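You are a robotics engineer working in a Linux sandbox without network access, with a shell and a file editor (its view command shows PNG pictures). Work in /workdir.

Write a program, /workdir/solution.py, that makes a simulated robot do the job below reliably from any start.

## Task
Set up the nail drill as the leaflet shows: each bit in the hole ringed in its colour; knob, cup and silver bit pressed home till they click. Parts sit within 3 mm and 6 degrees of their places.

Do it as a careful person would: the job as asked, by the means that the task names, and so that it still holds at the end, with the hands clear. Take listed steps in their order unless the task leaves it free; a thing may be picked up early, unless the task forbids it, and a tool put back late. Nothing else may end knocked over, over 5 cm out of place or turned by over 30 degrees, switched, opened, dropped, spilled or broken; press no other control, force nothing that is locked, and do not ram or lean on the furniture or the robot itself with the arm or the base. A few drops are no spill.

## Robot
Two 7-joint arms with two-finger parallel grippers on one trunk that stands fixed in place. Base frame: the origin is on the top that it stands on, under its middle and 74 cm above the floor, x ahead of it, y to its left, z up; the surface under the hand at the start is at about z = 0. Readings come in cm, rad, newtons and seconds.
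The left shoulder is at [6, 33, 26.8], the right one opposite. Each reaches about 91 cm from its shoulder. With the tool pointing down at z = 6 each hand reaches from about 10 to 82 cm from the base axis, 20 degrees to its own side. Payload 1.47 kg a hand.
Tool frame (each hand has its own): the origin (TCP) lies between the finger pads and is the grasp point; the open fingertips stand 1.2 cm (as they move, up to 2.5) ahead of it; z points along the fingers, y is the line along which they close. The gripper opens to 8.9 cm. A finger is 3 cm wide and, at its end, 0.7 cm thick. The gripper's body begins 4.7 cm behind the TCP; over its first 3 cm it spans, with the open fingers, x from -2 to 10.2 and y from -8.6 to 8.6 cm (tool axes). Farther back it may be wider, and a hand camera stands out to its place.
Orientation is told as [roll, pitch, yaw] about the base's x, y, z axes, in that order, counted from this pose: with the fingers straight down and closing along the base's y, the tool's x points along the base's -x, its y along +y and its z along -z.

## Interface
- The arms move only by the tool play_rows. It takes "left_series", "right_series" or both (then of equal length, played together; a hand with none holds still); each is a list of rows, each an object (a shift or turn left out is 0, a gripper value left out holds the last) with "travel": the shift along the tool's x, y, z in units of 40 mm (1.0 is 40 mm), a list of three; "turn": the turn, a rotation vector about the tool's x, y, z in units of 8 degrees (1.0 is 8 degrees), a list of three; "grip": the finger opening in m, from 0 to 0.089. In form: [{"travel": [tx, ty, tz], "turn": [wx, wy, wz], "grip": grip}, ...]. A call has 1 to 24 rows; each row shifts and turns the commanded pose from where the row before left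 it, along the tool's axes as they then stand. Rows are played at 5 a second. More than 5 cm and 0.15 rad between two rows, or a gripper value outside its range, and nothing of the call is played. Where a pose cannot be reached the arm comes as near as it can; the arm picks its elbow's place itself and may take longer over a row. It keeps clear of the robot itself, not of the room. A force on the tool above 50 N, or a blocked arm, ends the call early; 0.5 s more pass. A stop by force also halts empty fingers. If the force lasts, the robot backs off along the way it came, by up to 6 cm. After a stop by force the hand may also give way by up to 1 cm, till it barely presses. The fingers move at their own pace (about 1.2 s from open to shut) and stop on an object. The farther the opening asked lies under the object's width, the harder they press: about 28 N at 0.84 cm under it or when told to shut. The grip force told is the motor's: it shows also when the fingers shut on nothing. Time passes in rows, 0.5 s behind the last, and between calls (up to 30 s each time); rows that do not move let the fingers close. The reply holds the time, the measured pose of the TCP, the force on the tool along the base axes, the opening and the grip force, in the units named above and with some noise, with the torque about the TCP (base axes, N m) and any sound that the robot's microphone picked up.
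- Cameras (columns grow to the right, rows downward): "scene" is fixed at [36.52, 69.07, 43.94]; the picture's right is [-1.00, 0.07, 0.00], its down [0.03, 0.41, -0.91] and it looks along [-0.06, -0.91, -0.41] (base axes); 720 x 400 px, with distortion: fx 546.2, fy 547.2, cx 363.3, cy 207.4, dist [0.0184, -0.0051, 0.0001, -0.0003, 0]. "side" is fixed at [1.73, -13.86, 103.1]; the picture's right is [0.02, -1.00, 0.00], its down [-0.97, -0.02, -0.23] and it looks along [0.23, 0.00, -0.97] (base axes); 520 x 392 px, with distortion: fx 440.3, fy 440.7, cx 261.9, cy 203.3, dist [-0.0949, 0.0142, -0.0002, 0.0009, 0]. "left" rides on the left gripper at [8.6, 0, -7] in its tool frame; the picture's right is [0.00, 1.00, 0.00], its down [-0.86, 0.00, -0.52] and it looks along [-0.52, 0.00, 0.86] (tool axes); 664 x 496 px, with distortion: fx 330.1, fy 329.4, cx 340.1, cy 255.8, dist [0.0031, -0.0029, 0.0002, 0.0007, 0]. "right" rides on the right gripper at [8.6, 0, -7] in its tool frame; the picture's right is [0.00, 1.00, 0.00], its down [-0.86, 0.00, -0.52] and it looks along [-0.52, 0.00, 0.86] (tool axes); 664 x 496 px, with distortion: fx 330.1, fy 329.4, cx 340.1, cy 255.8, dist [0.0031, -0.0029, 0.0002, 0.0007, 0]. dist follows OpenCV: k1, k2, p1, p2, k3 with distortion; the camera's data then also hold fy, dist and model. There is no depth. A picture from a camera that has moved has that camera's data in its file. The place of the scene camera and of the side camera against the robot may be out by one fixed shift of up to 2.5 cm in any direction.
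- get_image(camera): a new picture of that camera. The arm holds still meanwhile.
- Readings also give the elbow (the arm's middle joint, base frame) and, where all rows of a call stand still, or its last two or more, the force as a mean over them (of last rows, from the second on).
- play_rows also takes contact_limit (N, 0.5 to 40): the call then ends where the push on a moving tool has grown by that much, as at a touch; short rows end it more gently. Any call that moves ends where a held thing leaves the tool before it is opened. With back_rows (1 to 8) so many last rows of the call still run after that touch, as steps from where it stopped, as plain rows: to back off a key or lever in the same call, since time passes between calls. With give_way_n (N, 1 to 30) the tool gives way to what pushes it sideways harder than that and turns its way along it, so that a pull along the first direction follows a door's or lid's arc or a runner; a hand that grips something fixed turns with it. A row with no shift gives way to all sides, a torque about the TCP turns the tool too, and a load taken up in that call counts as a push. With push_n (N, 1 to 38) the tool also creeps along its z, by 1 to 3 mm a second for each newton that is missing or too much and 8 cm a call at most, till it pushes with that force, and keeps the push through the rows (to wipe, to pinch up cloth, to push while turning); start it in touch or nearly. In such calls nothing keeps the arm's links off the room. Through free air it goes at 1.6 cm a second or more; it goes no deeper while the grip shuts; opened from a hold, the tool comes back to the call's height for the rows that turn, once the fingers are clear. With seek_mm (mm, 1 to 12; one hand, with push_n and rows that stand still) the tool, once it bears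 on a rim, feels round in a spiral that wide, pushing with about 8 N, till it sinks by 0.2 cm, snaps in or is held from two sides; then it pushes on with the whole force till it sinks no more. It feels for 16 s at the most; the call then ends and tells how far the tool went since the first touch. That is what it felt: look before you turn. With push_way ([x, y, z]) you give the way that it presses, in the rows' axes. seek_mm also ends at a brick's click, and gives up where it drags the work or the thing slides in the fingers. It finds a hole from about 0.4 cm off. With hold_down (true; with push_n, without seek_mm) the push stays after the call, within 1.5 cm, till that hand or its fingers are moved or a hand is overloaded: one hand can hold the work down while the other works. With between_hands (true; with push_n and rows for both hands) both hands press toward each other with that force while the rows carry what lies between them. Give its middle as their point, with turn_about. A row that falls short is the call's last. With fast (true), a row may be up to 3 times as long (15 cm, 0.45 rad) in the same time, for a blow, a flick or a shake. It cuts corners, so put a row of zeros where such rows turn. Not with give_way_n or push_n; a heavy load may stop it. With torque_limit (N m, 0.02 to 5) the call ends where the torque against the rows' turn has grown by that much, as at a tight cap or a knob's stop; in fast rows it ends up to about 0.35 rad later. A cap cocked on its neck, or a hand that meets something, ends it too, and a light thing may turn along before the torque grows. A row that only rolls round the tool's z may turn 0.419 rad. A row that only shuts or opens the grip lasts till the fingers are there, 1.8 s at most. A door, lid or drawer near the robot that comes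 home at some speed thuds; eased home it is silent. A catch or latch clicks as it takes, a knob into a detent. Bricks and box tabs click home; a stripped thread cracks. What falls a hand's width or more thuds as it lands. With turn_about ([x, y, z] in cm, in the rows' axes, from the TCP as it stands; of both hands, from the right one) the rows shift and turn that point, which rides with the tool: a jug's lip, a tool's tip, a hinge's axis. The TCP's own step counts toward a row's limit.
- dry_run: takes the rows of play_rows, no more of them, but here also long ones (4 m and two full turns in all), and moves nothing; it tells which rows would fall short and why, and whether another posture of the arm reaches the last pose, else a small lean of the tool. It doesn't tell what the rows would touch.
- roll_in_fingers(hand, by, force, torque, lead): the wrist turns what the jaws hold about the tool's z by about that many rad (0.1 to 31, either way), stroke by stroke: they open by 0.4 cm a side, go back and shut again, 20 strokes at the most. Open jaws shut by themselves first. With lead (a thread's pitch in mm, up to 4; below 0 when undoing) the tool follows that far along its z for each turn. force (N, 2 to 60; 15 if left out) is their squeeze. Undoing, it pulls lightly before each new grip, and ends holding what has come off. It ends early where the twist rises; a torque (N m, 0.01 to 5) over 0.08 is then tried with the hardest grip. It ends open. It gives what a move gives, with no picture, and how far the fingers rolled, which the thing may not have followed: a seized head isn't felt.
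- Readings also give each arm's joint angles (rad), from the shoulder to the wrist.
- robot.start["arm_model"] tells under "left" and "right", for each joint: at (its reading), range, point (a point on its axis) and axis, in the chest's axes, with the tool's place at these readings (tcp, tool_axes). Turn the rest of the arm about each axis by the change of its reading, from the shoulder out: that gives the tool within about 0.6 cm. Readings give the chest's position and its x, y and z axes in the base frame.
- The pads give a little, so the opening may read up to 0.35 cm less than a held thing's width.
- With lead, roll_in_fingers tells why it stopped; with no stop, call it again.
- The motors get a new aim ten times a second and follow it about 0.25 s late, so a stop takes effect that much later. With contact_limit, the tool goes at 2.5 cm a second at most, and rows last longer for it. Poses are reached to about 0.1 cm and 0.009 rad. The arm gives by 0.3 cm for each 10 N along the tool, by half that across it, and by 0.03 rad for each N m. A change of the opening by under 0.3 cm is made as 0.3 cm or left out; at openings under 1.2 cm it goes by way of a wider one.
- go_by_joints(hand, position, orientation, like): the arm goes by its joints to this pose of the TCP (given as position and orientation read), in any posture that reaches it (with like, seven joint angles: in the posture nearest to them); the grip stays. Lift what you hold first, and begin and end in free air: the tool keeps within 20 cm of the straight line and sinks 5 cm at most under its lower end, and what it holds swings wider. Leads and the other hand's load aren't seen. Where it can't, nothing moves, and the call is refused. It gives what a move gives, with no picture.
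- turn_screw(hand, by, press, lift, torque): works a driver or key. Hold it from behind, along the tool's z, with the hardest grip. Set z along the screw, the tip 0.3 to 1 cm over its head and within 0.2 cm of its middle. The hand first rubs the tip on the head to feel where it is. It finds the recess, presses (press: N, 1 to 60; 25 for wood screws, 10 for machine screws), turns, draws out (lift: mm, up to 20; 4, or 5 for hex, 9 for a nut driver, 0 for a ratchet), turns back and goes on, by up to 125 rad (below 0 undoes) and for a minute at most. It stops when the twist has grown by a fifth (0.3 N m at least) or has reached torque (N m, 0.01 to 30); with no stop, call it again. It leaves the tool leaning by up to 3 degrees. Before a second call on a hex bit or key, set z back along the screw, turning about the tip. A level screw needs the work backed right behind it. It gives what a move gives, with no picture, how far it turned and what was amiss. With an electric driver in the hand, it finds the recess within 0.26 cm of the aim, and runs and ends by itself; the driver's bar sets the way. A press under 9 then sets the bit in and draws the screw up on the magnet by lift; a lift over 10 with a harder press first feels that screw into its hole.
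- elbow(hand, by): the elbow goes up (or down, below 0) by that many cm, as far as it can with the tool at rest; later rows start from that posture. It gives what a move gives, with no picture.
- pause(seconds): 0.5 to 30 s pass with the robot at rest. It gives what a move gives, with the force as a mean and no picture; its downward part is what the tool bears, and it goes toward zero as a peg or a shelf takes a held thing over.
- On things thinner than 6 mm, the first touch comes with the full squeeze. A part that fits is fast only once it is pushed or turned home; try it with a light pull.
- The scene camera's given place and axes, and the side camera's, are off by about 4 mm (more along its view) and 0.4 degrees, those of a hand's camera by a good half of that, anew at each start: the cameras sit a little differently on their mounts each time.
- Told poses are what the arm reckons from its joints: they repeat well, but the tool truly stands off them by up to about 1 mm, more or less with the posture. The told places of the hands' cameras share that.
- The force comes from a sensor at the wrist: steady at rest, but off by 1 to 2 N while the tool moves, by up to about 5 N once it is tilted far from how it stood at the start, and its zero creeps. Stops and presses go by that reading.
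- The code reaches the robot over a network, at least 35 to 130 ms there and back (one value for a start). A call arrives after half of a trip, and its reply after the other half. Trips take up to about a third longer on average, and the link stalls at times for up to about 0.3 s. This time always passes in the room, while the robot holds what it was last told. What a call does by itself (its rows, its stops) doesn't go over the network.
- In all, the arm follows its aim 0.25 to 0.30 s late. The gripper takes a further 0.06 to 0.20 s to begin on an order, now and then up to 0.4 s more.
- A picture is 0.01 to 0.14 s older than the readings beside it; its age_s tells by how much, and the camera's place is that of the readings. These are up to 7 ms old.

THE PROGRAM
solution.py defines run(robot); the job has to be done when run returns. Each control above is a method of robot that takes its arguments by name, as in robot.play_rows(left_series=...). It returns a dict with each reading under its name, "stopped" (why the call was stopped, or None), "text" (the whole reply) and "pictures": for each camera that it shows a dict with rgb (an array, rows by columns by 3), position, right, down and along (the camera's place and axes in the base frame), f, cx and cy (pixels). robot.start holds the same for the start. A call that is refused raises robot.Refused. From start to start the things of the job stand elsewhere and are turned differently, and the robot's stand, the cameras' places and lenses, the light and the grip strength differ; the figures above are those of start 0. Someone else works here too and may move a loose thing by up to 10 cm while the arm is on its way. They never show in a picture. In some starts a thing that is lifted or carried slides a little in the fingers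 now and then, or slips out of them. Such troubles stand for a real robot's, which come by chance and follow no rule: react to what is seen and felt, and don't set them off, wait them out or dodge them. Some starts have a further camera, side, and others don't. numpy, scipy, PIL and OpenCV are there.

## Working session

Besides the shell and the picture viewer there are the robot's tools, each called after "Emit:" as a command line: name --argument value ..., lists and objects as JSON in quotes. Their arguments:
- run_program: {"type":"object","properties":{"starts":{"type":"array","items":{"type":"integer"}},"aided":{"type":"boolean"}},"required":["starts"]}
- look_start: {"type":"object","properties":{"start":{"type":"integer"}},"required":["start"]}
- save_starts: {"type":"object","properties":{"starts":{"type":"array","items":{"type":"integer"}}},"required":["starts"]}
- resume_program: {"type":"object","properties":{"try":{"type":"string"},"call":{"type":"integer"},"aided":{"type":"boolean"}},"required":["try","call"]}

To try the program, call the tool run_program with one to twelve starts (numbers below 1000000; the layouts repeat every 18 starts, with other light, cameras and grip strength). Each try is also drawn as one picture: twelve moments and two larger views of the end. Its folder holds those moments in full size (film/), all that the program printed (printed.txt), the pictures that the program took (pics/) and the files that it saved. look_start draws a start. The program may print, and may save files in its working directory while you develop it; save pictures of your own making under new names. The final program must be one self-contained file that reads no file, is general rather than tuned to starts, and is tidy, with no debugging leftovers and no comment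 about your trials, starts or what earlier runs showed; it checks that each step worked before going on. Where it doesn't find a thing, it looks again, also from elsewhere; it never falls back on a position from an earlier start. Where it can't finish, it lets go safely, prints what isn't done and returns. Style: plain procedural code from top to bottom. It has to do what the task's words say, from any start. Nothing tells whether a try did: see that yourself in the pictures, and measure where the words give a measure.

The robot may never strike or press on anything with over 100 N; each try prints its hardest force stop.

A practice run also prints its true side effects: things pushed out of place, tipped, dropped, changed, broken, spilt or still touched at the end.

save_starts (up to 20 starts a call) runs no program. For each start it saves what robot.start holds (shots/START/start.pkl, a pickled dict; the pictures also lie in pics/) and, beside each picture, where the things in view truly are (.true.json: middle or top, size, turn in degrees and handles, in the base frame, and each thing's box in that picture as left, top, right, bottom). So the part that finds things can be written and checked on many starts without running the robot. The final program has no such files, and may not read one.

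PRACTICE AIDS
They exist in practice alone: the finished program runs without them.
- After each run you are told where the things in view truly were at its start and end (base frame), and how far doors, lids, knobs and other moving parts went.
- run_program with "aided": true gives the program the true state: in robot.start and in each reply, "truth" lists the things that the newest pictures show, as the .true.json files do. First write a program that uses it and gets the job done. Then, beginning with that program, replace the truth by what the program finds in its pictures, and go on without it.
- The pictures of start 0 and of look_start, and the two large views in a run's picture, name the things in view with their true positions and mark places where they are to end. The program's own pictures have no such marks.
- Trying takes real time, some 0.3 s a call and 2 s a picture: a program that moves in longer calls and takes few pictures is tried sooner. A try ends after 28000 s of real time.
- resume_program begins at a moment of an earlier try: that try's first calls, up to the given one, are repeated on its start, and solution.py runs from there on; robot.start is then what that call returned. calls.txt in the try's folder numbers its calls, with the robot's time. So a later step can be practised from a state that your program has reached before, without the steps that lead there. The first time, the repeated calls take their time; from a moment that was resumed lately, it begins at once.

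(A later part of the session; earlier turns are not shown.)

```bash
cd /workdir; cat dev/p9_job.py | sed -n 290,540p
```

```text
        if score > least and np.linalg.norm(apply(offset, Z * place["depth"])[:2]) < 0.4:
            W["at"][name] = seen if name == "handpiece" else frame(seen[:3, 3], Z * yaw_of(seen))
            return offset[2, 3] + angular * max(0, 7.5 * abs(offset[2, 0]) - 0.1)
        if least > 0.35:
            watch(hand, name, place, W["tool"][hand], shifted(W["tool"][hand], -4.5 * Z), anew=True)
    forget(name, seen[:3, 3])
    raise Trouble(f"the {name} is not seen in its place")


# ---------------------------------------------------------------- putting a part in its place

def bring_over(hand, name, place, limit):
    """Carries a part over its seat, with the other hand watching; if that costs over the limit, it is laid aside."""
    for _ in range(3):
        grip = W["held"][hand][1]
        cost, paths, q = plan_placing(hand, name, inv(grip)[None], place)
        if cost[0] > limit:
            break
        W["trying"] = hand, paths[0, 1]
        carry(hand, q[0])
        for anew in (False, True):
            watch(hand, name, place, tool_for(hand, place, place["depth"] + 0.7), tool_for(hand, place, 0), anew)
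            if measure_grip(hand, place) > 0.35:
                break
        path = np.array([[tool_for(hand, place, place["depth"] + 4.5), tool_for(hand, place, lowest(hand, place))]])
        if not has_slid(hand, grip) and np.isfinite(hand_costs(path, W["width"][hand] + LET_GO, obstacles((name,)))[0]):
            return steady(move(hand, (tool_for(hand, place, place["depth"] + 4), 0.8)), name)
    lay_aside(hand, name, place)
    raise Trouble(f"the {name} has to be taken anew")


def lowest(hand, place):
    """How near to its seat the held part can be brought."""
    name, grip = W["held"][hand]
    return short_by(name, inv(grip)[None], place)[0]


def downward(hand, place):
    return (W["tool"][hand][:3, :3].T @ -home(place)[:3, 2]).tolist()


def insert(hand, name, place):
    """Lowers a part into or onto its seat by feel, aiming anew where it lands on the rim."""
    depth, slim, grip = place["depth"], name.endswith("bit"), W["held"][hand][1]
    aims = np.array([(0, 0), (0, 0), (0, 0), (1, 0), (-1, 0), (0, 0.8), (0, -0.8)]) * (0.15 if slim else 0.06)
    for count, aim in enumerate(aims):
        if count == 2:
            watch(hand, name, place, tool_for(hand, place, depth + 0.7), tool_for(hand, place, 0), anew=True)
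        for _ in range(3):
            if has_slid(hand, grip):
                raise Trouble(f"the {name} has slid in the fingers")
            if move(hand, (tool_for(hand, place, depth + 0.8), 0.5), contact_limit=6)["stopped"] == "out of reach":
                raise Trouble(f"the arm does not get the {name} to its place")
            measure_grip(hand, place)
            if off_axis(hand, place) < 0.2:
                break
        end = lowest(hand, place) if lowest(hand, place) > 0.2 else -0.25
        legs = [(depth + 0.35, 0.25), (max(depth - 0.5, end), 0.12)]
        legs += [(height, step) for height, step in ((end + 0.55, 0.3), (end, 0.12)) if height < depth - 0.5]
        move(hand, *[(tool_for(hand, place, height, aim), step) for height, step in legs], contact_limit=7)
        log("  inserted to", round(height_over(hand, place), 2), "short", round(lowest(hand, place), 2), "of", depth, pp(inv(home(place)) @ W["tool"][hand] @ W["held"][hand][1]))  #DEV
        if height_over(hand, place) > depth - 0.3 and is_held(hand, name) and not slim:
            reply = play(hand, [{}] * 4, push_n=8, seek_mm=3, push_way=downward(hand, place))
            log("  sought to", round(height_over(hand, place), 2), pp(inv(home(place)) @ W["tool"][hand] @ W["held"][hand][1]), said(reply))  #DEV
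        if height_over(hand, place) < depth - 0.3:
            if measure_grip(hand, place, 0.45) <= 0.45 or off_axis(hand, place) < 0.4 and height_over(hand, place) < depth - 0.2:
                return
        rise_clear(hand, max(1.4, depth + 0.6 - height_over(hand, place)))
    raise Trouble(f"the {name} does not go in")


def press_on_top(hand, name, place, force):
    """Pushes a part that stands in its seat with the fingertips."""
    width, pose = max(0.0, GRIPS[kind(name)][2] - 1.3) * (name == "cup"), home(place)
    top = apply(W["at"][name], Z * model(name)["edge"][:, 2].max())
    holds = np.array([frame(turn=Y * (np.pi - tilt)) @ frame(-Z * fingertip(width)) for tilt in (0, -0.1, 0.1)])
    paths = pick_paths(frame(top + 0.3 * Z, pose[:3, :3]) @ spins(name), holds)
    cost, paths, q = best_paths(hand, paths, width, obstacles((name,)), np.array([[0], [1], [1]]))
    if np.isfinite(cost.min()):
        park(other_hand(hand))
        travel(hand, q[cost.argmin()])
        set_width(hand, width)
        tool = paths[cost.argmin(), 1]
        move(hand, (shifted(tool, Z * 0.3), 0.5), (shifted(tool, Z * -0.8), 0.12), contact_limit=4)
        reply = play(hand, [{}] * 8, push_n=force, push_way=downward(hand, place))
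        log("  pressed on top", force, W["tool"][hand][:3, 3] - tool[:3, 3], said(reply)[1:])  #DEV
        rise_clear(hand, 4)
        set_width(hand, GRIPS[kind(name)][2] + GAPE)
        watch(hand, name, place, W["tool"][hand], W["tool"][hand])


def deliver(hand, name, place):
    """Puts the held part home, lets go and checks it; one that stands proud is pushed again."""
    clicks = W["clicks"]
    insert(hand, name, place)
    for force in (10, 18, 28):
        if hand in W["held"]:
            for push in (22, 34) if place["click"] else (force,):
                if W["clicks"] == clicks if place["click"] else height_over(hand, place) > lowest(hand, place) + 0.2:
                    reply = play(hand, [{}] * 8, push_n=push, push_way=downward(hand, place))
                    log("  pressed", push, "to", round(height_over(hand, place), 2), said(reply)[1:])  #DEV
            short, grip = lowest(hand, place), W["held"].pop(hand)[1]
            found_at(name, spun_like(name, home(place), W["tool"][hand] @ grip), place["holder"])
            set_width(hand, GRIPS[kind(name)][2] + LET_GO)
            rise_clear(hand, 6.5 if name in ("hood", "handpiece") else 4.5)
        else:
            press_on_top(hand, name, place, force + 10)
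        proud = measure_seated(hand, name, place)
        if proud < 0.3 and W["clicks"] > clicks if place["click"] else proud < 0.2:
            return
        if force < 28 and not place["click"]:
            tool = shifted(W["at"][name] @ inv(grip), Z * max(0, short - proud))
            move(hand, (shifted(tool, Z * 3.5), 1.5))
            move(hand, (tool, 0.3), contact_limit=5)
            set_width(hand, 0)
            W["held"][hand] = name, inv(W["tool"][hand]) @ W["at"].pop(name)
    W["faults"].append(f"the {name} is not pressed home")


def recover():
    """Lifts a held part clear after a mishap, and notes if it has left the fingers."""
    for hand, (name, _) in list(W["held"].items()):
        set_width(hand, 0)
        if not is_held(hand, name):
            forget(name, W["tool"][hand][:3, 3])
            del W["held"][hand]
            set_width(hand, GRIPS[kind(name)][2] + GAPE)
        if free_room(hand, W["q"][hand], obstacles((name,)))[0] < 2.5:
            rise_clear(hand, 6)


def locate(name, doubted):
    """Looks for a part unless its place is known; where that is doubted, first anywhere else."""
    if doubted and name in W["at"]:
        W["mistaken"] = [(name, middle_of(name, W["at"][name]))]
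        forget(name, W["mistaken"][0][1])
    hunt([name], W["last seen"].get(name, W["at"]["base"][:3, 3]), 15)
    if name not in W["at"] and W["mistaken"]:
        forget(name, W["mistaken"].pop()[1])
        locate(name, False)
    return name in W["at"]


def set_in(name, place):
    """Gets one part into its place, in several attempts if need be; a hold that has failed twice is given up."""
    W["failed"], W["mistaken"], taken = {hand: [] for hand in HANDS}, [], 0
    for attempt in range(12):
        try:
            if not W["held"]:
                if attempt == 4 and name in W["at"]:
                    forget(name, W["at"][name][:3, 3])
                if not locate(name, attempt == 7):
                    return W["faults"].append(f"the {name} is not found")
                taken = attempt
                fetch(name, place)
            hand = next(iter(W["held"]))
            bring_over(hand, name, place, 9 + 2 * attempt if (attempt - taken) % 3 < 2 else -1)
            return deliver(hand, name, place)
        except Trouble as trouble:
            log("TROUBLE", trouble)  #DEV
            print(trouble)
            if "trying" in W:
                hand, tool = W.pop("trying")
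                W["failed"][hand].append(tool)
            recover()
    raise Trouble(f"the {name} could not be set in")


def ring_colours(view, block):
    """The colour of each ring on the block at a pose, in the order of the holes; None if they are not all there."""
    rings = np.c_[HOLES, [BLOCK_TOP] * len(HOLES)][:, None] + circle(0.55)
    pixels = project(view, apply(fit([view], "block", block, ON_TOP)[0], rings))
    tints = np.median(sample(shades(view), pixels), axis=1)[:, 1:]
    unlike = np.linalg.norm(tints[:, None] - [COLOURS[colour][1:3] for colour in RINGS], axis=2)
    holes, chosen = linear_sum_assignment(unlike ** 2)
    log("rings", [RINGS[i] for i in chosen], unlike[holes, chosen], tints.ravel())  #DEV
    return [RINGS[i] for i in chosen] if unlike[holes, chosen].max() < 0.6 else None


def read_rings():
    """The seat of each bit, by the colours of the rings; a block that sits the wrong way round is turned."""
    for turn in (0, 0.4, 0.2):
        block = W["at"].get("block")
        if block is not None and look_closely(apply(block, Z * BLOCK_TOP), [rot(Z * (turn + i * np.pi / 4)) @ X for i in range(8)], 22):
            colours = ring_colours(W["views"][-1], block)
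            if colours:
                return {colour + " bit": seat("block", hole, BLOCK_TOP, 1.5) for colour, hole in zip(colours, HOLES)}
            if ring_colours(W["views"][-1], reversed_pose("block", block)):
                found_at("block", reversed_pose("block", block))
                set_in("block", SEATS["block"])
    raise Trouble("the rings on the block cannot be read")


def let_go_safely():
    """Puts down whatever is still held."""
    for hand, (name, grip) in list(W["held"].items()):
        try:
            lay_aside(hand, name, None)
        except Trouble:
            set_down(hand, shifted(W["tool"][hand], -Z * apply(W["tool"][hand] @ grip, model(name)["skin"])[:, 2].min()))


SEATS = {"block": seat("base", RECESS, BASE_TOP, 0.6),
         "orange sleeve 1": seat("block", PEGS[0], BLOCK_TOP + 1.4, 1.4, hole=False),
         "purple sleeve 1": seat("block", PEGS[2], BLOCK_TOP + 1.4, 1.4, hole=False),
         "orange sleeve 2": seat("block", PEGS[1], BLOCK_TOP + 1.4, 1.4, hole=False),
         "purple sleeve 2": seat("block", PEGS[3], BLOCK_TOP + 1.4, 1.4, hole=False),
         "hood": seat("block", (0, 0), BLOCK_TOP, 1.4, hole=False),
         "knob": seat("base", SHAFT, BASE_TOP + 1, 0.95, hole=False, click=True),
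         "brush": seat("base", BRUSH_HOLE, BASE_TOP, 1.8),
         "cup": seat("base", WELL, BASE_TOP, 0.8, click=True),
         "handpiece": seat("cup", (0, 0), 4.4, 4),
         "silver bit": seat("handpiece", (0, 0), 12, 1.6, click=True)}
BITS = ["red bit", "blue bit", "green bit", "yellow bit", "pink bit", "white bit"]


def run(robot):
    steps, seats = ["block"] + BITS + list(SEATS)[1:], dict(SEATS)
    if not resumed(robot):  #DEV
        begin(robot)
    else:  #DEV
        steps = W.get("steps") or [name for name in steps if name not in W["done"]]  #DEV
        seats.update(W.get("seats") or {c + " bit": seat("block", HOLES[i], BLOCK_TOP, 1.5) for i, c in enumerate("green yellow pink blue white red".split())}, **SEATS)  #DEV
    try:
        if not RESUME:  #DEV
            survey()
            steps[1:7] = sorted(BITS, key=lambda name: not is_lying(W["at"].get(name, np.eye(4))))
        while steps:
            W["steps"], W["seats"] = steps, seats  #DEV
            checkpoint()  #DEV
            if steps[0] not in seats:
                seats.update(read_rings())
            if seats[steps[0]]["holder"] not in W["at"]:
                raise Trouble(f"the {steps[0]} has nothing to go into")
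            set_in(steps[0], seats[steps[0]])
            steps.pop(0)
        for hand in HANDS:
            park(hand)
    except Trouble as trouble:
        W["faults"].append(str(trouble))
        let_go_safely()
    except Exception:  #DEV
        log(_tb.format_exc())  #DEV
    faults = W["faults"] + [f"the {name} is not set in" for name in steps]
    print("Not done: " + "; ".join(faults) if faults else "The nail drill is set up.")
    log("END", faults[:3], len(faults))  #DEV
```

```bash
cd /workdir; cat dev/p8_work.py; sed -n 68,110p dev/p6_find.py
```

```text
# ---------------------------------------------------------------- choosing a grip

# Where each part is held: the height on it, how far the fingertips reach past that, and its width there.
GRIPS = {"block": (1.7, 0.55, 5.0), "hood": (4.4, 1.2, 5.7), "knob": (1.05, 0.55, 2.76), "cup": (3.3, 1.0, 3.6),
         "handpiece": (6.3, 0.8, 2.4), "brush": (4.1, 0.8, 1.2), "purple sleeve": (1.45, 0.5, 1.3),
         "orange sleeve": (1.45, 0.5, 1.3), "green bit": (3.3, 0.6, 1.0), "yellow bit": (3.6, 0.75, 1.0),
         "pink bit": (3.05, 0.6, 0.9), "white bit": (3.25, 0.65, 0.8), "silver bit": (3.45, 0.7, 0.7),
         "red bit": (3.2, 0.6, 1.2), "blue bit": (3.15, 0.65, 1.1)}
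PAD, GAPE, LET_GO = 3.1, 1.6, 0.7


def seat(holder, spot, mouth, depth, hole=True, click=False):
    """Where a part belongs: in a hole of its holder or over a peg, whose mouth is at the given height."""
    return dict(holder=holder, foot=frame((*spot, mouth - depth)), depth=depth, hole=hole, click=click)


def home(place):
    return W["at"][place["holder"]] @ place["foot"]


def spins(name, count=16):
    """The turns about its own axis that leave a part the same."""
    count = {"block": 1, "hood": 2}.get(name, count)
    return np.array([frame(turn=Z * 2 * np.pi * i / count) for i in range(count)])


def spun_like(name, pose, like):
    """The same placing of a part, turned about its axis to be as near as can be to another."""
    turn = inv(pose) @ like
    angle = np.arctan2(turn[1, 0] - turn[0, 1], turn[0, 0] + turn[1, 1])
    step = {"base": 2 * np.pi, "block": 2 * np.pi, "hood": np.pi, "rack": np.pi}.get(name, 1e-6)
    return pose @ frame(turn=Z * step * np.round(angle / step))


def is_lying(pose):
    return abs(pose[2, 2]) < 0.7


def lowest_point(name, pose):
    return apply(pose, model(name)["edge"])[:, 2].min()


def corner_holds(hood):
    """Holds aslant at an upper corner of the overturned hood, by which it is stood on end and from there on its rim."""
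    roll = HOOD_ROLLS[np.argmax(np.round((hood @ HOOD_ROLLS)[:, 2, 2]))]
    holds = np.array([roll @ end @ frame((6.9, 0, 4.6), Y * (np.pi + tilt)) @ frame(turn=Z * flip)
                      for tilt, flip in np.radians([(33, 180), (35, 0), (45, 0)]) for end in spins("hood")])
    return holds, 2.0 * ((hood @ holds)[:, 2, 0] < 0), hood[None]


def ways_to_hold(name, pose, makeshift):
    """Tool poses in a part's own frame, what each costs, and the poses of the part that they may be applied to.

    Makeshift holds are for a part that is hemmed in: at the pads' edge, or askew, so that it turns as the fingers shut.
    """
    if name == "hood" and pose[2, 2] < 0.7:
        return corner_holds(pose)
    height, deep, width = GRIPS[kind(name)]
    holds, costs = [], []

    def add(height, tilt, along, deep, flip, cost):
        for twist in (-0.7, -0.35, 0.35, 0.7) if makeshift and is_lying(pose) and width < 2 else (0,):
            slant = frame(Z * height, X * twist) @ frame(turn=Y * (np.pi - tilt))
            holds.append(slant @ frame((-along, 0, deep - fingertip(width)), Z * flip))
            costs.append(cost + 8 * abs(twist))

    if pose[2, 2] > 0.7:
        for tilt in np.radians([-22, 22, -35, 35] if makeshift else [0, -15, 15, -30, 30, -45]):
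            for flip in (0, np.pi) if name == "block" else (0,):
                add(height + 0.7 * abs(tilt) * makeshift, tilt, -np.sign(tilt) * makeshift, deep, flip, 4 * abs(tilt))
    if pose[2, 2] < -0.7:
        for tilt in np.radians([135, 225]):
            add(0.3 * height, tilt, 0, 0.5 * deep, 0, 1)
    if holds:
        return np.array(holds), np.array(costs), pose @ spins(name)
    pose = axis_frame(pose[:3, 3], pose[:3, 2])
    above = apply(pose, Z * height)[2] - lowest_point(name, pose) - (0.3 if width > 2 else 0.05)
    deep = min(deep, 0.65 * above)
    for lean in np.radians([-45, -30, -18, -8, 8, 16, 24, 32, 40, 48, 56]):
        sine = abs(np.sin(lean))
        inset = (above + 0.33 * (sine + np.cos(lean) - 1) - deep * np.cos(lean)) / sine
        along, tilt = np.sign(lean) * (min(inset, 2.2) - PAD / 2), np.arccos(pose[2, 2]) - lean
        for flip in (0, np.pi) if inset > 0.4 else ():
            add(height, tilt, along, deep, flip, 0.5 * (flip == 0))
            if lean < -0.2 and not name.endswith("bit"):
                add(height / 3, tilt, along, deep, flip, 2)
            if inset > 1.1 and width < 2:
                add(height, tilt, np.sign(lean) * (0.6 - PAD / 2), deep, flip, 1.5)
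    return np.array(holds), np.array(costs), pose[None]


def best_paths(hand, paths, width, slabs, extra, work=np.zeros(3)):
    """The cost, the path and the first posture of the best path in each row; those that have failed cost more."""
    cost = hand_costs(paths.reshape(-1, *paths.shape[2:]), width, slabs).reshape(paths.shape[:2]) + extra
    for tool in W["failed"][hand]:
        off = np.linalg.norm((paths[:, :, 1] - tool)[..., :3, :] * (1, 1, 1, 0.15), axis=(2, 3))
        cost += 3 * np.exp(-(off / 0.6) ** 2)
    q, fits = np.zeros((*cost.shape, 7)), np.isfinite(cost)
    if fits.any():
        strain, q[fits] = postures(hand, paths[fits], slabs, idle_posture(other_hand(hand), work))
        cost[fits] += strain
    rows, best = np.arange(len(cost)), cost.argmin(1)
    return cost[rows, best], paths[rows, best], q[rows, best]


def pick_paths(poses, holds):
    """For each hold and each pose of a part: the tool above it, and at it.

    The hand comes aslant from a lying part's foot, and to a part on the table by one of the columns.
    """
    tools, upright = poses[None] @ holds[:, None], poses[0, 2, 2] > 0.7
    by_column = gaps(poses[0, :3, 3] * (1, 1, 0) + 4 * Z, KEEP_OUT) < 5 and not (upright and poses[0, 2, 3] > 0.2)
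    aslant = (holds[:, 2, 2] > 0.4)[:, None, None] & is_lying(poses[0]) | by_column
    return np.stack([shifted(tools, 4.5 * np.where(aslant, -tools[..., :3, 2], poses[0, :3, 2] if upright else Z)), tools], 2)


def short_by(name, holds, place):
    """How far short of its seat a part has to be let go, for the fingers to stay clear."""
    corners = [(x, 0, fingertip(GRIPS[kind(name)][2]) - 0.33) for x in (0.33 - PAD / 2, PAD / 2 - 0.33)]
    lowest = apply(holds, corners)[..., 2].min(1) - 0.33
    return np.maximum(0, place["depth"] * place["hole"] + 0.25 - lowest)


def plan_placing(hand, name, holds, place):
    """For each hold, the best way down to the seat: cost, tool poses and first posture."""
    short = short_by(name, holds, place)
    heights = np.c_[0 * short + place["depth"] + (5.5 if name == "hood" else 4.5), short]
    paths = shifted(np.repeat((home(place) @ spins(name)[None] @ holds[:, None])[:, :, None], 2, 2),
                    heights[:, None, :, None] * home(place)[:3, 2])
    extra = np.where((short > place["depth"] - 0.45) | (np.abs(holds[:, 0, 3]) > 4), np.inf, 2 * short)
    watcher = unit((W["arm"][other_hand(hand)]["point"][0] - home(place)[:3, 3])[:2])
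    askew = 1 - np.abs(paths[:, :, 0, :2, 1] @ watcher)
    eyes, mouth = (paths[:, :, 1] @ W["mount"][hand])[..., :3, 3], apply(home(place), Z * (place["depth"] + 0.4))
    blind = blocked(eyes.reshape(-1, 3), mouth, occluders((name,))).any(1).reshape(askew.shape)
    return best_paths(hand, paths, GRIPS[kind(name)][2] + LET_GO, obstacles((name,)), extra[:, None] + askew + blind)


def plan_fetch(name, pose, place, makeshift=False):
    """The hand, the hold and the opening with which a part can both be taken and be brought to its seat."""
    (holds, costs, poses), width = ways_to_hold(name, pose, makeshift), GRIPS[kind(name)][2]
    ways, slabs, plans = pick_paths(poses, holds), obstacles((name,)), []
    tools = ways[:, :, 1].reshape(-1, 4, 4)
    for opening in (width + GAPE, width + GAPE / 2):
        free = hand_gaps(tools, width, slabs)[1] > 0.03
        if makeshift:
            free &= hand_gaps(tools, opening, slabs_of(name, pose))[1] > 0.03
        extra = np.where(free.reshape(ways.shape[:2]), costs[:, None], np.inf) + 1.5 * (opening < width + GAPE)
        for hand in HANDS:
            cost, paths, q = best_paths(hand, ways, opening, slabs, extra, pose[:3, 3])
            fits = np.isfinite(cost)
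            if place and fits.any():
                cost[fits] += plan_placing(hand, name, holds[fits], place)[0]
            best = cost.argmin()
            plans.append(dict(cost=cost[best], hand=hand, hold=holds[best], path=paths[best], q=q[best], opening=opening))
        if min(plan["cost"] for plan in plans) < 5 or gaps(middle_of(name, pose), slabs) > 6:
            break
    return min(plans, key=lambda plan: plan["cost"])


def rest_for(name, hold):
    """How a part in that hold is best left on the table: so that the hand comes from above."""
    if name == "hood":
        on_rim, on_end = resting_poses(name)
        rests = [on_rim, *(on_end @ spins(name)), *(on_rim @ HOOD_ROLLS)]
    else:
        kinds = {is_lying(rest): rest for rest in resting_poses(name)[::-1] if lowest_point(name, rest) < 0.1 and rest[2, 2] > -0.7}
        rests = sorted((rest @ roll for rest in kinds.values() for roll in spins(name, 72)), key=lambda rest: (rest @ hold)[2, 2])
    return next((rest for rest in rests if (rest @ hold)[2, 2] < -0.45), np.eye(4))


def plan_aside(hand, name, place):
    """The way down to a bare spot of the table where the held part can be left and then be taken for its seat."""
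    hold, slabs, dice = inv(W["held"][hand][1]), obstacles((name,)), W["dice"]
    room = np.minimum(gaps(GROUND, slabs), 2 * ndimage.distance_transform_edt(W["table"])).astype(np.float32)
    liking = np.minimum(room, 14) - 0.3 * np.linalg.norm(GROUND - (35, 0, 0), axis=2) + dice.normal(0, 3, room.shape)
    spots = GROUND[room > 7][np.argsort(-liking[room > 7])[:12]] * (1, 1, 0)
    rest = rest_for(name, hold)
    place = None if name == "hood" and rest[2, 2] < 0.7 else place
    poses = np.reshape([frame(spot, Z * yaw) @ rest for spot in spots for yaw in np.arange(8) * np.pi / 4], (-1, 4, 4))
    poses = poses[sample(room, (apply(poses, model(name)["skin"]) - GROUND[0, 0])[..., :2] / 2).min(1) > 4]
    plans = []
    if len(poses):
        balls = hand_balls(GRIPS[kind(name)][2] + LET_GO)
        tools = shifted(poses @ hold, Z * np.clip(np.max(balls[:, 3] - apply(rest @ hold, balls[:, :3])[:, 2]), 0.15, 0.6))
        paths = np.stack([shifted(tools, 4.5 * Z), tools], 1)[:, None]
        cost, paths, q = best_paths(hand, paths, GRIPS[kind(name)][2] + LET_GO, slabs, 0)
        for i in np.argsort(cost + dice.random(len(cost)))[:min(12, np.isfinite(cost).sum())]:
            plans.append(dict(cost=cost[i] + plan_fetch(name, poses[i], place)["cost"], path=paths[i], q=q[i]))
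            if plans[-1]["cost"] < 4:
                break
    return min(plans, key=lambda plan: plan["cost"], default=dict(cost=np.inf))

def cover(view, slabs, balls=None, grow=0.0):
    """The pixels in which slabs or balls show."""
    height, width = view["free"].shape
    pixels = np.dstack(np.meshgrid(np.arange(1.5, width, 4), np.arange(1.5, height, 4))).reshape(-1, 2)
    eye, points = view["camera"][:3, 3], on_level(view, pixels, -0.5)
    hit = blocked(points, eye, slabs, grow).any(1)
    if balls is not None:
        towards = unit(points - eye) @ (balls[0] - eye).T
        hit |= ((towards > 0) & (np.sum((balls[0] - eye) ** 2, 1) - towards ** 2 < balls[1] ** 2)).any(1)
    return cv2.resize(hit.reshape(height // 4, -1).astype(np.float32), (width, height)) > 0.25


def open_pixels(view, skip=()):
    """The pixels in which neither the robot nor a known thing shows."""
    if "covers" not in view:
        balls = [arm_balls(hand, link_poses(hand, view["q"][hand]))[0] for hand in (view["hand"], other_hand(view["hand"]))]
        arms = cover(view, TRUNK, (np.vstack([balls[0][:17], balls[1]]), np.r_[ARM_BALLS[:17, 4], ARM_BALLS[:, 4]] + 0.5), 0.2)
        view["no arm"] = view["free"] * ~arms
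        view["covers"] = {None: (None, cover(view, view["other hand"], grow=0.4))}
    taken = view["covers"][None][1]
    for name, pose in W["at"].items():
        if name not in skip:
            if view["covers"].get(name, (None,))[0] is not pose:
                view["covers"][name] = pose, cover(view, slabs_of(name, pose), grow=0.05)
            taken = taken | view["covers"][name][1]
    return view["no arm"] * ~taken


def probes(name):
    """A few points of a thing's faces and edges, spread evenly over each colour."""
    shape = model(name)
    if "probes" not in shape:
        dice, faces = np.random.default_rng(0), []
        colours = [colour for colour in sorted(set(shape["colour"])) if colour in COLOURS or colour == "ring"]
        share = np.array([shape["area"][shape["colour"] == colour].sum() for colour in colours]) ** 0.6
        for colour, count in zip(colours, (150 * share / share.sum() + 1).astype(int)):
            running = np.cumsum(shape["area"] * (shape["colour"] == colour))
            faces += list(np.searchsorted(running, (np.arange(count) + dice.random(count)) / count * running[-1]))
        bend = np.linalg.norm(shape["one"] - shape["two"], axis=1)
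        running = np.cumsum(np.linalg.norm(shape["along"], axis=1) * bend * shape["outer"])
        edges = np.searchsorted(running, (np.arange(110) + dice.random(110)) / 110 * running[-1])
        shape["probes"] = np.array(faces), edges
```

```bash
cd /workdir; cat dev/p7_survey.py; cat dev/t65.py; cat dev/drops.py; cat dev/x6.py
```

```text
# ---------------------------------------------------------------- the survey

GROUND = np.stack(np.meshgrid(np.arange(-12, 100, 2.0), np.arange(-86, 87, 2.0), [0.5]), -1)[:, :, 0]
LOOSE = ["rack", "block", "handpiece", "hood", "cup", "knob", "purple sleeve 1", "purple sleeve 2",
         "orange sleeve 1", "orange sleeve 2"]


def calibrate(hand, views):
    """Finds how a hand's camera truly sits from where the fingers show at several openings."""
    free = np.ones_like(views[0]["free"])
    free[410:] = 0
    tries = []
    for x in (-0.3, 0, 0.3):
        for y in (-0.2, 0, 0.2):
            camera = shifted(W["told mount"][hand], (x, y, 0))
            sights = [({**view, "camera": camera, "free": free, "other hand": []}, "finger", pose)
                      for view in views for pose in finger_poses(view["width"])]
            motion, borne, _ = align(sights, (0.25, 0.25, 0.3, 0.002, 0.002, 0.002), camera, spans=(8, 6, 4, 3, 2))
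            tries.append((borne, inv(motion) @ camera))
    borne, mount = max(tries, key=lambda one: one[0])
    if borne > 0.5:
        W["mount"][hand] = mount
    log("calib", hand, round(borne, 2), (inv(W["told mount"][hand]) @ W["mount"][hand])[:3, 3])  #DEV


def wall(side, distance):
    return slab(frame((distance + 20) * side, Z * np.arctan2(side[1], side[0])), (40, 400, 200))


def find_leaflet(views):
    """The leaflet stands behind the drill's base and faces the same way."""
    dice, base = W["dice"], W["at"]["base"]
    guess, spread = np.array([[0, 22, 0.0]]), np.array([10, 7, 0.15])
    for _ in range(7):
        tries = np.vstack([guess, guess[dice.integers(len(guess), size=300)] + dice.normal(0, spread, (300, 3))])
        poses = np.array([base @ frame((x, y, 0), Z * yaw) for x, y, yaw in tries])
        scores, seen = np.array([agreement(view, "leaflet", poses, open_pixels(view)) for view in views]).transpose(1, 0, 2)
        score = np.sum(scores * seen, 0) / (seen.sum(0) + 0.2)
        guess, spread = tries[np.argsort(-score)[:10]], 0.6 * spread
    pose, borne, total = fit(views, "leaflet", poses[score.argmax()], ON_TOP, others=occluders(), spans=(10, 6, 4, 3))
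    log("leaflet", round(score.max(), 2), round(borne, 2), round(total), pp(pose))  #DEV
    return pose if score.max() > 0.4 and borne > 0.3 else None


def take_stock(views):
    """Notes which parts of the table the pictures show sharply; the wall stands at its edge behind the leaflet."""
    for view in views:
        pixels = project(view, GROUND)
        shown = sample(open_pixels(view), pixels) > 0.99
        distance = np.linalg.norm(GROUND - view["camera"][:3, 3], axis=2)
        W["unseen"] *= np.where(shown, np.clip(distance / 70, 0, 1) ** 3, 1)
        W["table"] |= ndimage.binary_opening(shown & (sample(likeness(view, "table"), pixels) > 0.7), np.ones((3, 3)))
    back = max((X, Y, -Y), key=lambda side: side @ W["at"]["base"][:3, 1])
    edge = np.max(GROUND[W["table"]] @ back, initial=0)
    W["walls"] = [wall(back, max(edge, apply(W["at"]["leaflet"], (0, 15, 0)) @ back))]


def place_at(name, pose):
    """Notes where a thing stands; what sits in or on it goes along."""
    if name in W["at"]:
        for part, holder in W["in"].items():
            if holder == name and part in W["at"]:
                place_at(part, pose @ inv(W["at"][name]) @ W["at"][part])
    W["at"][name] = pose


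def found_at(name, pose, holder=None):
    """Notes where a thing was seen, and what bears it."""
    place_at(name, spun_like(name, pose, W["at"].get(name, pose)))
    W["in"].pop(name, None)
    if holder:
        W["in"][name] = holder
    if name == "handpiece" and is_on_rest(pose):
        W["at"]["rest"] = rest_under(pose)


def identify(names, fresh):
    """Looks for the things that are not yet known in the newest pictures."""
    for name in names:
        pose = None if name in W["at"] else search(W["views"], name, fresh)
        if pose is not None:
            log("found", name, round(max(one[0] for one in W["found"]), 2), pp(pose))  #DEV
            found_at(name, pose)


def look_over(hand, eyes, target, extra=0.0):
    """Takes a picture of the target from the handiest of several places; tells whether one was in reach."""
    tools = np.concatenate([viewpoints(hand, eye, target) for eye in eyes])
    if not stand_at(hand, tools, np.repeat(extra + np.zeros(len(eyes)), 12)):
        return False
    W["views"] = W["views"][-7:] + [look(hand)]
    return True


def find_station():
    """Finds the drill's base and the leaflet from high up, where nothing on the table can be in the way."""
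    W["walls"] = [slab(frame((60, 0, 0)), (80, 300, 28)), wall(X, 70)]
    W["walls"] += [wall(SIDE[hand] * Y, 47) for hand in HANDS if SIDE[hand] * W["tool"][hand][1, 3] < 37]
    for hand in HANDS:
        move(hand, (shifted(W["tool"][hand], Z * max(1, 40 - W["tool"][hand][2, 3])), 4))
        views = [look(hand)]
        for width in (5, 2):
            set_width(hand, width)
            views.append(look(hand))
        set_width(hand, OPEN)
        calibrate(hand, views)
    order = sorted(HANDS, key=lambda hand: SIDE[hand] * W["tool"][hand][1, 3])
    for count, (eye, target) in enumerate((((33, 20, 48), (33, 16, 0)), ((40, 16, 48), (52, 14, 0)),
                                           ((36, 30, 46), (42, 38, 0)), ((26, 14, 46), (26, 4, 0)))):
        for hand in order:
            look_over(hand, [np.multiply(eye, (1, SIDE[hand], 1))], np.multiply(target, (1, SIDE[hand], 1)))
        if count and W["views"]:
            W["at"].clear()
            identify(["base"], len(W["views"]))
            leaflet = find_leaflet(W["views"]) if W["at"] else None
            if leaflet is not None:
                W["at"]["leaflet"] = leaflet
                return take_stock(W["views"])
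    raise Trouble("the drill's base and the leaflet were not found")


def hunt(names, near, spread):
    """Looks at the parts of the table that have not been seen sharply, until the things are found."""
    for count in range(20):
        if count in (0, 5, 12) and "rack" in W["at"] and (set(names) & set(RACKED)) - set(W["at"]):
            inspect_rack({0: 0.5, 5: -0.7, 12: 0.2}[count])
        missing = [name for name in names if name not in W["at"]]
        if not missing:
            return
        if count == 10:
            W["last seen"].update(dict.fromkeys(missing, near))
        slabs = obstacles()
        chance = W["unseen"] * (gaps(GROUND, slabs) > 0.5) * within_reach(GROUND) * np.where(W["table"], 1, 0.5)
        chance = chance / (1 + (np.linalg.norm(GROUND[..., :2] - near[:2], axis=2) / spread) ** 4)
        target = GROUND.reshape(-1, 3)[(ndimage.gaussian_filter(chance, 3) * chance ** 0.3).argmax()]
        patch = np.linalg.norm(GROUND - target, axis=2) < 12
        eyes = target + np.array([(x, y, z) for x in (-13, 0, 13) for y in (-13, 0, 13) for z in (27, 36)])
        gain = np.array([chance[patch] @ ~blocked(GROUND[patch], eye, slabs).any(1) for eye in eyes])
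        log("hunt", missing, target)  #DEV
        for hand in sorted(HANDS, key=lambda hand: -SIDE[hand] * target[1]):
            if not W["held"].get(hand):
                park(other_hand(hand))
                if look_over(hand, eyes, target, 4 * (1 - gain / (gain.max() + 1e-12)) + 0.05 * eyes[:, 2]):
                    take_stock(W["views"][-1:])
                    identify(missing, 1)
                    break
        W["unseen"][np.linalg.norm(GROUND - target, axis=2) < 7] *= 0.3


def find_parking(hand):
    """Takes a hand up and out to its own side, where it will wait whenever it is idle."""
    spots = np.multiply([(22, 50, 38), (28, 42, 40), (30, 35, 42), (32, 28, 44)], (1, SIDE[hand], 1))
    tools = np.array([frame(spot, rot(Z * yaw) @ TOOL_DOWN) for spot in spots for yaw in np.arange(8) * np.pi / 4])
    if not stand_at(hand, tools, np.repeat(np.arange(len(spots)), 8)):
        raise Trouble(f"the {hand} arm cannot get out of the way")
    W["park"][hand] = W["q"][hand]


def idle_posture(hand, work):
    """How an arm waits while the other works at a place; if that is by its column, its shoulder turns away."""
    q = W["park"][hand]
    turned_away = np.array([1.9, -0.35, -2.0, 1.1, 0, 1.8, q[6]])
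    near = np.linalg.norm((work - W["arm"][hand]["point"][0])[:2]) < 19
    return turned_away if near and gaps(robot_balls(hand, turned_away)[0], W["walls"]).min() > 8 else q


def has_way(hand, goal):
    return arm_room(hand, goal, TRUNK)[0] > 2 and route(hand, goal) is not None


def park(hand, work=np.zeros(3)):
    """Takes an idle arm out of the way; the other one gives room if need be."""
    goal, other = idle_posture(hand, work), other_hand(hand)
    if not has_way(hand, goal):
        travel(other, W["park"][other])
    travel(hand, goal)


def carry(hand, goal):
    """Takes a held part to a posture; the other arm makes way first if it can or must."""
    other = other_hand(hand)
    if has_way(other, W["park"][other]) or not has_way(hand, goal):
        park(other)
    travel(hand, goal)


def look_closely(target, sides, distance):
    """A picture of a place from one of the given sides, by whichever hand gets there."""
    eyes = [target + distance * unit(side + Z * rise) for rise in (1.3, 2.5) for side in sides]
    for hand in sorted(HANDS, key=lambda hand: -SIDE[hand] * target[1]):
        if not W["held"].get(hand):
            park(other_hand(hand))
            extra = [9 * blocked([target], eye, occluders(), -1).any() + 0.1 * eye[2] for eye in eyes]
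            if look_over(hand, eyes, target, np.array(extra)):
                return True
    return False


def inspect_rack(slant=0.0):
    """Looks at the rack from both its sides and notes what stands in it."""
    views = []
    for side in (1, -1):
        rack = W["at"]["rack"]
        if look_closely(apply(rack, Z * 3), [side * rack[:3, 1] + slant * rack[:3, 0]], 24):
            views.append(W["views"][-1])
            pose = search(views, "rack", near=rack[:3, 3], radius=11)
            if pose is not None:
                found_at("rack", pose)
            take_stock(views[-1:])
    for name in RACKED:
        pose = None if name in W["in"] else search_rack(views or W["views"], name)
        if pose is not None:
            found_at(name, pose, "rack")


def survey():
    """Finds every part."""
    find_station()
    for hand in HANDS:
        find_parking(hand)
    identify(LOOSE, len(W["views"]))
    hunt(["rack"], W["at"]["base"][:3, 3], 40)
    if "rack" in W["at"]:
        inspect_rack()
    identify(LOOSE, 2)
    identify(RACKED, len(W["views"]))
    hunt(LOOSE + RACKED, W["at"]["base"][:3, 3], 40)
exec(open('/workdir/dev/env.py').read())
D=pickle.load(open('/workdir/dev/drops.pkl','rb')); pat=sys.argv[1] if len(sys.argv)>1 else ''
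import re
def state(d,i,name,at):
    setup(int(d.split('start')[1])); c=[f for f in sorted(glob.glob(d+'/c*.pkl')) if int(f[-8:-4])<=i][-1]
    W.update(pickle.load(open(c,'rb')),views=[]); v=lv(d,i); W['at']=dict(v['at']); W['at'].pop(name,None); W['in'].pop(name,None); W['last seen'][name]=at; W['mistaken']=[]
    return v
def verdict(name,p,T):
    if p is None: return 'none'
    e=np.linalg.norm(middle_of(name,p)-middle_of(name,T)); c=p[:3,2]@T[:3,2]
    if name=='hood': return 'ok' if e<0.6 else 'BAD'
    return 'ok' if e<0.45 and c>0.96 else 'REV' if c<-0.7 and e<3.5 else 'off' if e<1.5 else 'BAD'
if __name__=='__main__':
  tot={};last=None
  for d,i,name,at,T,c,tilt in D:
    if not re.search(pat,f'{d[5:]} {name}'): continue
    v=state(d,i,name,at); p=search([v],name); best=max(f[0] for f in W['found'][1:]) if len(W['found'])>1 else 0
    skip=(name,); s=weigh([v],name,T,skip,c[2]>2.9,tries=3)[0]
    r=verdict(name,p,T); tot[r]=tot.get(r,0)+1
    if (d,name)!=last: print(f'\n{d[14:]} {name} z{c[2]} t{tilt}:',end=''); last=d,name
    print(f' | {i} s{scale_at(v,np.array(c)):.0f} {r} {best:.2f}/{s:.2f}',end='',flush=True)
  print('\n',tot)
# builds the list of views after drops: (run, call, name, drop place, true pose)
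exec(open('/workdir/dev/env.py').read())
import re
out=[]
for d in sys.argv[1:]:
    L=open(d+'/log.txt').read().split('\n'); ev=[]
    for k,l in enumerate(L):
        m=re.match(r'\[ *(\d+).*RES drop ([a-z 12]+?) [\d.]+ \[([-\d. ]+)\]',l)
        if m:
            hi=next(int(x[1:5]) for x in L[k+1:] if 'pick landing' in x or '] RES' in x or 'END' in x)
            ev.append((int(m.group(1)),hi,m.group(2),np.array(m.group(3).split(),float)))
    for lo,hi,name,at in ev:
        n=0
        for f in sorted(glob.glob(d+'/v*.pkl')):
            i=int(f[-8:-4])
            if not lo<i<=hi: continue
            v=loadv(f)
            T=[(true_pose(x)[1],x) for x in v['truth'] or [] if TN.get(x['name'])==kind(name)]
            T=[t for t in T if all(np.linalg.norm(middle_of(k,p)-t[1]['centre'])>1.2 for k,p in v['at'].items() if k!=name and kind(k)==kind(name))]
            if T and n<5:
                p,x=T[0]; u=project(v,np.array(x['centre']))
                if 15<u[0]<650 and 15<u[1]<420: out.append((d,i,name,at,p,x['centre'],x['tilt'])); n+=1
        print(d[5:],name,n,out[-1][5:] if n else '')
pickle.dump(out,open('/workdir/dev/drops.pkl','wb'))


_set_in, _travel, _recover = set_in, travel, recover
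_D = {}


def travel(hand, goal):
    if hand in W["held"] and _D.get("drop") == W["held"][hand][0]:
        way = route(hand, goal)
        if way is not None:
            name = _D.pop("drop")
            pts = [W["q"][hand]] + way
            qs = np.vstack([sweep(a, b) for a, b in zip(pts, pts[1:])])
            owner = np.concatenate([[i] * len(sweep(a, b)) for i, (a, b) in enumerate(zip(pts, pts[1:]))])
            k = int(_D["dice"].uniform(0.1, 1) * (len(qs) - 1))
            for q in way[:owner[k]] + [qs[k]]:
                swing(hand, q)
            log("RES drop", name, round(k / len(qs), 2), pp(W["tool"][hand] @ W["held"][hand][1]))
            set_width(hand, GRIPS[kind(name)][2] + 1.5)
            raise Trouble("dropped on purpose")
    _travel(hand, goal)


def recover():
    _recover()
    if _time.time() - _D["t0"] > 800:
        raise Trouble("dev timeout")


def set_in(name, place):
    dice = _D.setdefault("dice", np.random.default_rng(int(abs(W["at"]["base"][1, 3]) * 1e5)))
    _D["t0"] = _time.time()
    _D["drop"] = name if dice.random() < {"hood": 1, "block": 0.3, "cup": 0.5, "knob": 0.5, "handpiece": 0.5}.get(name, 0.25) else None
    faults, drop = len(W["faults"]), _D["drop"]
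    try:
        _set_in(name, place)
    except Trouble as trouble:
        W["faults"].append(str(trouble))
        let_go_safely()
    log("RES", name, "dropped" if drop else "", W["faults"][faults:] or "ok", round(_time.time() - _D["t0"]))
```

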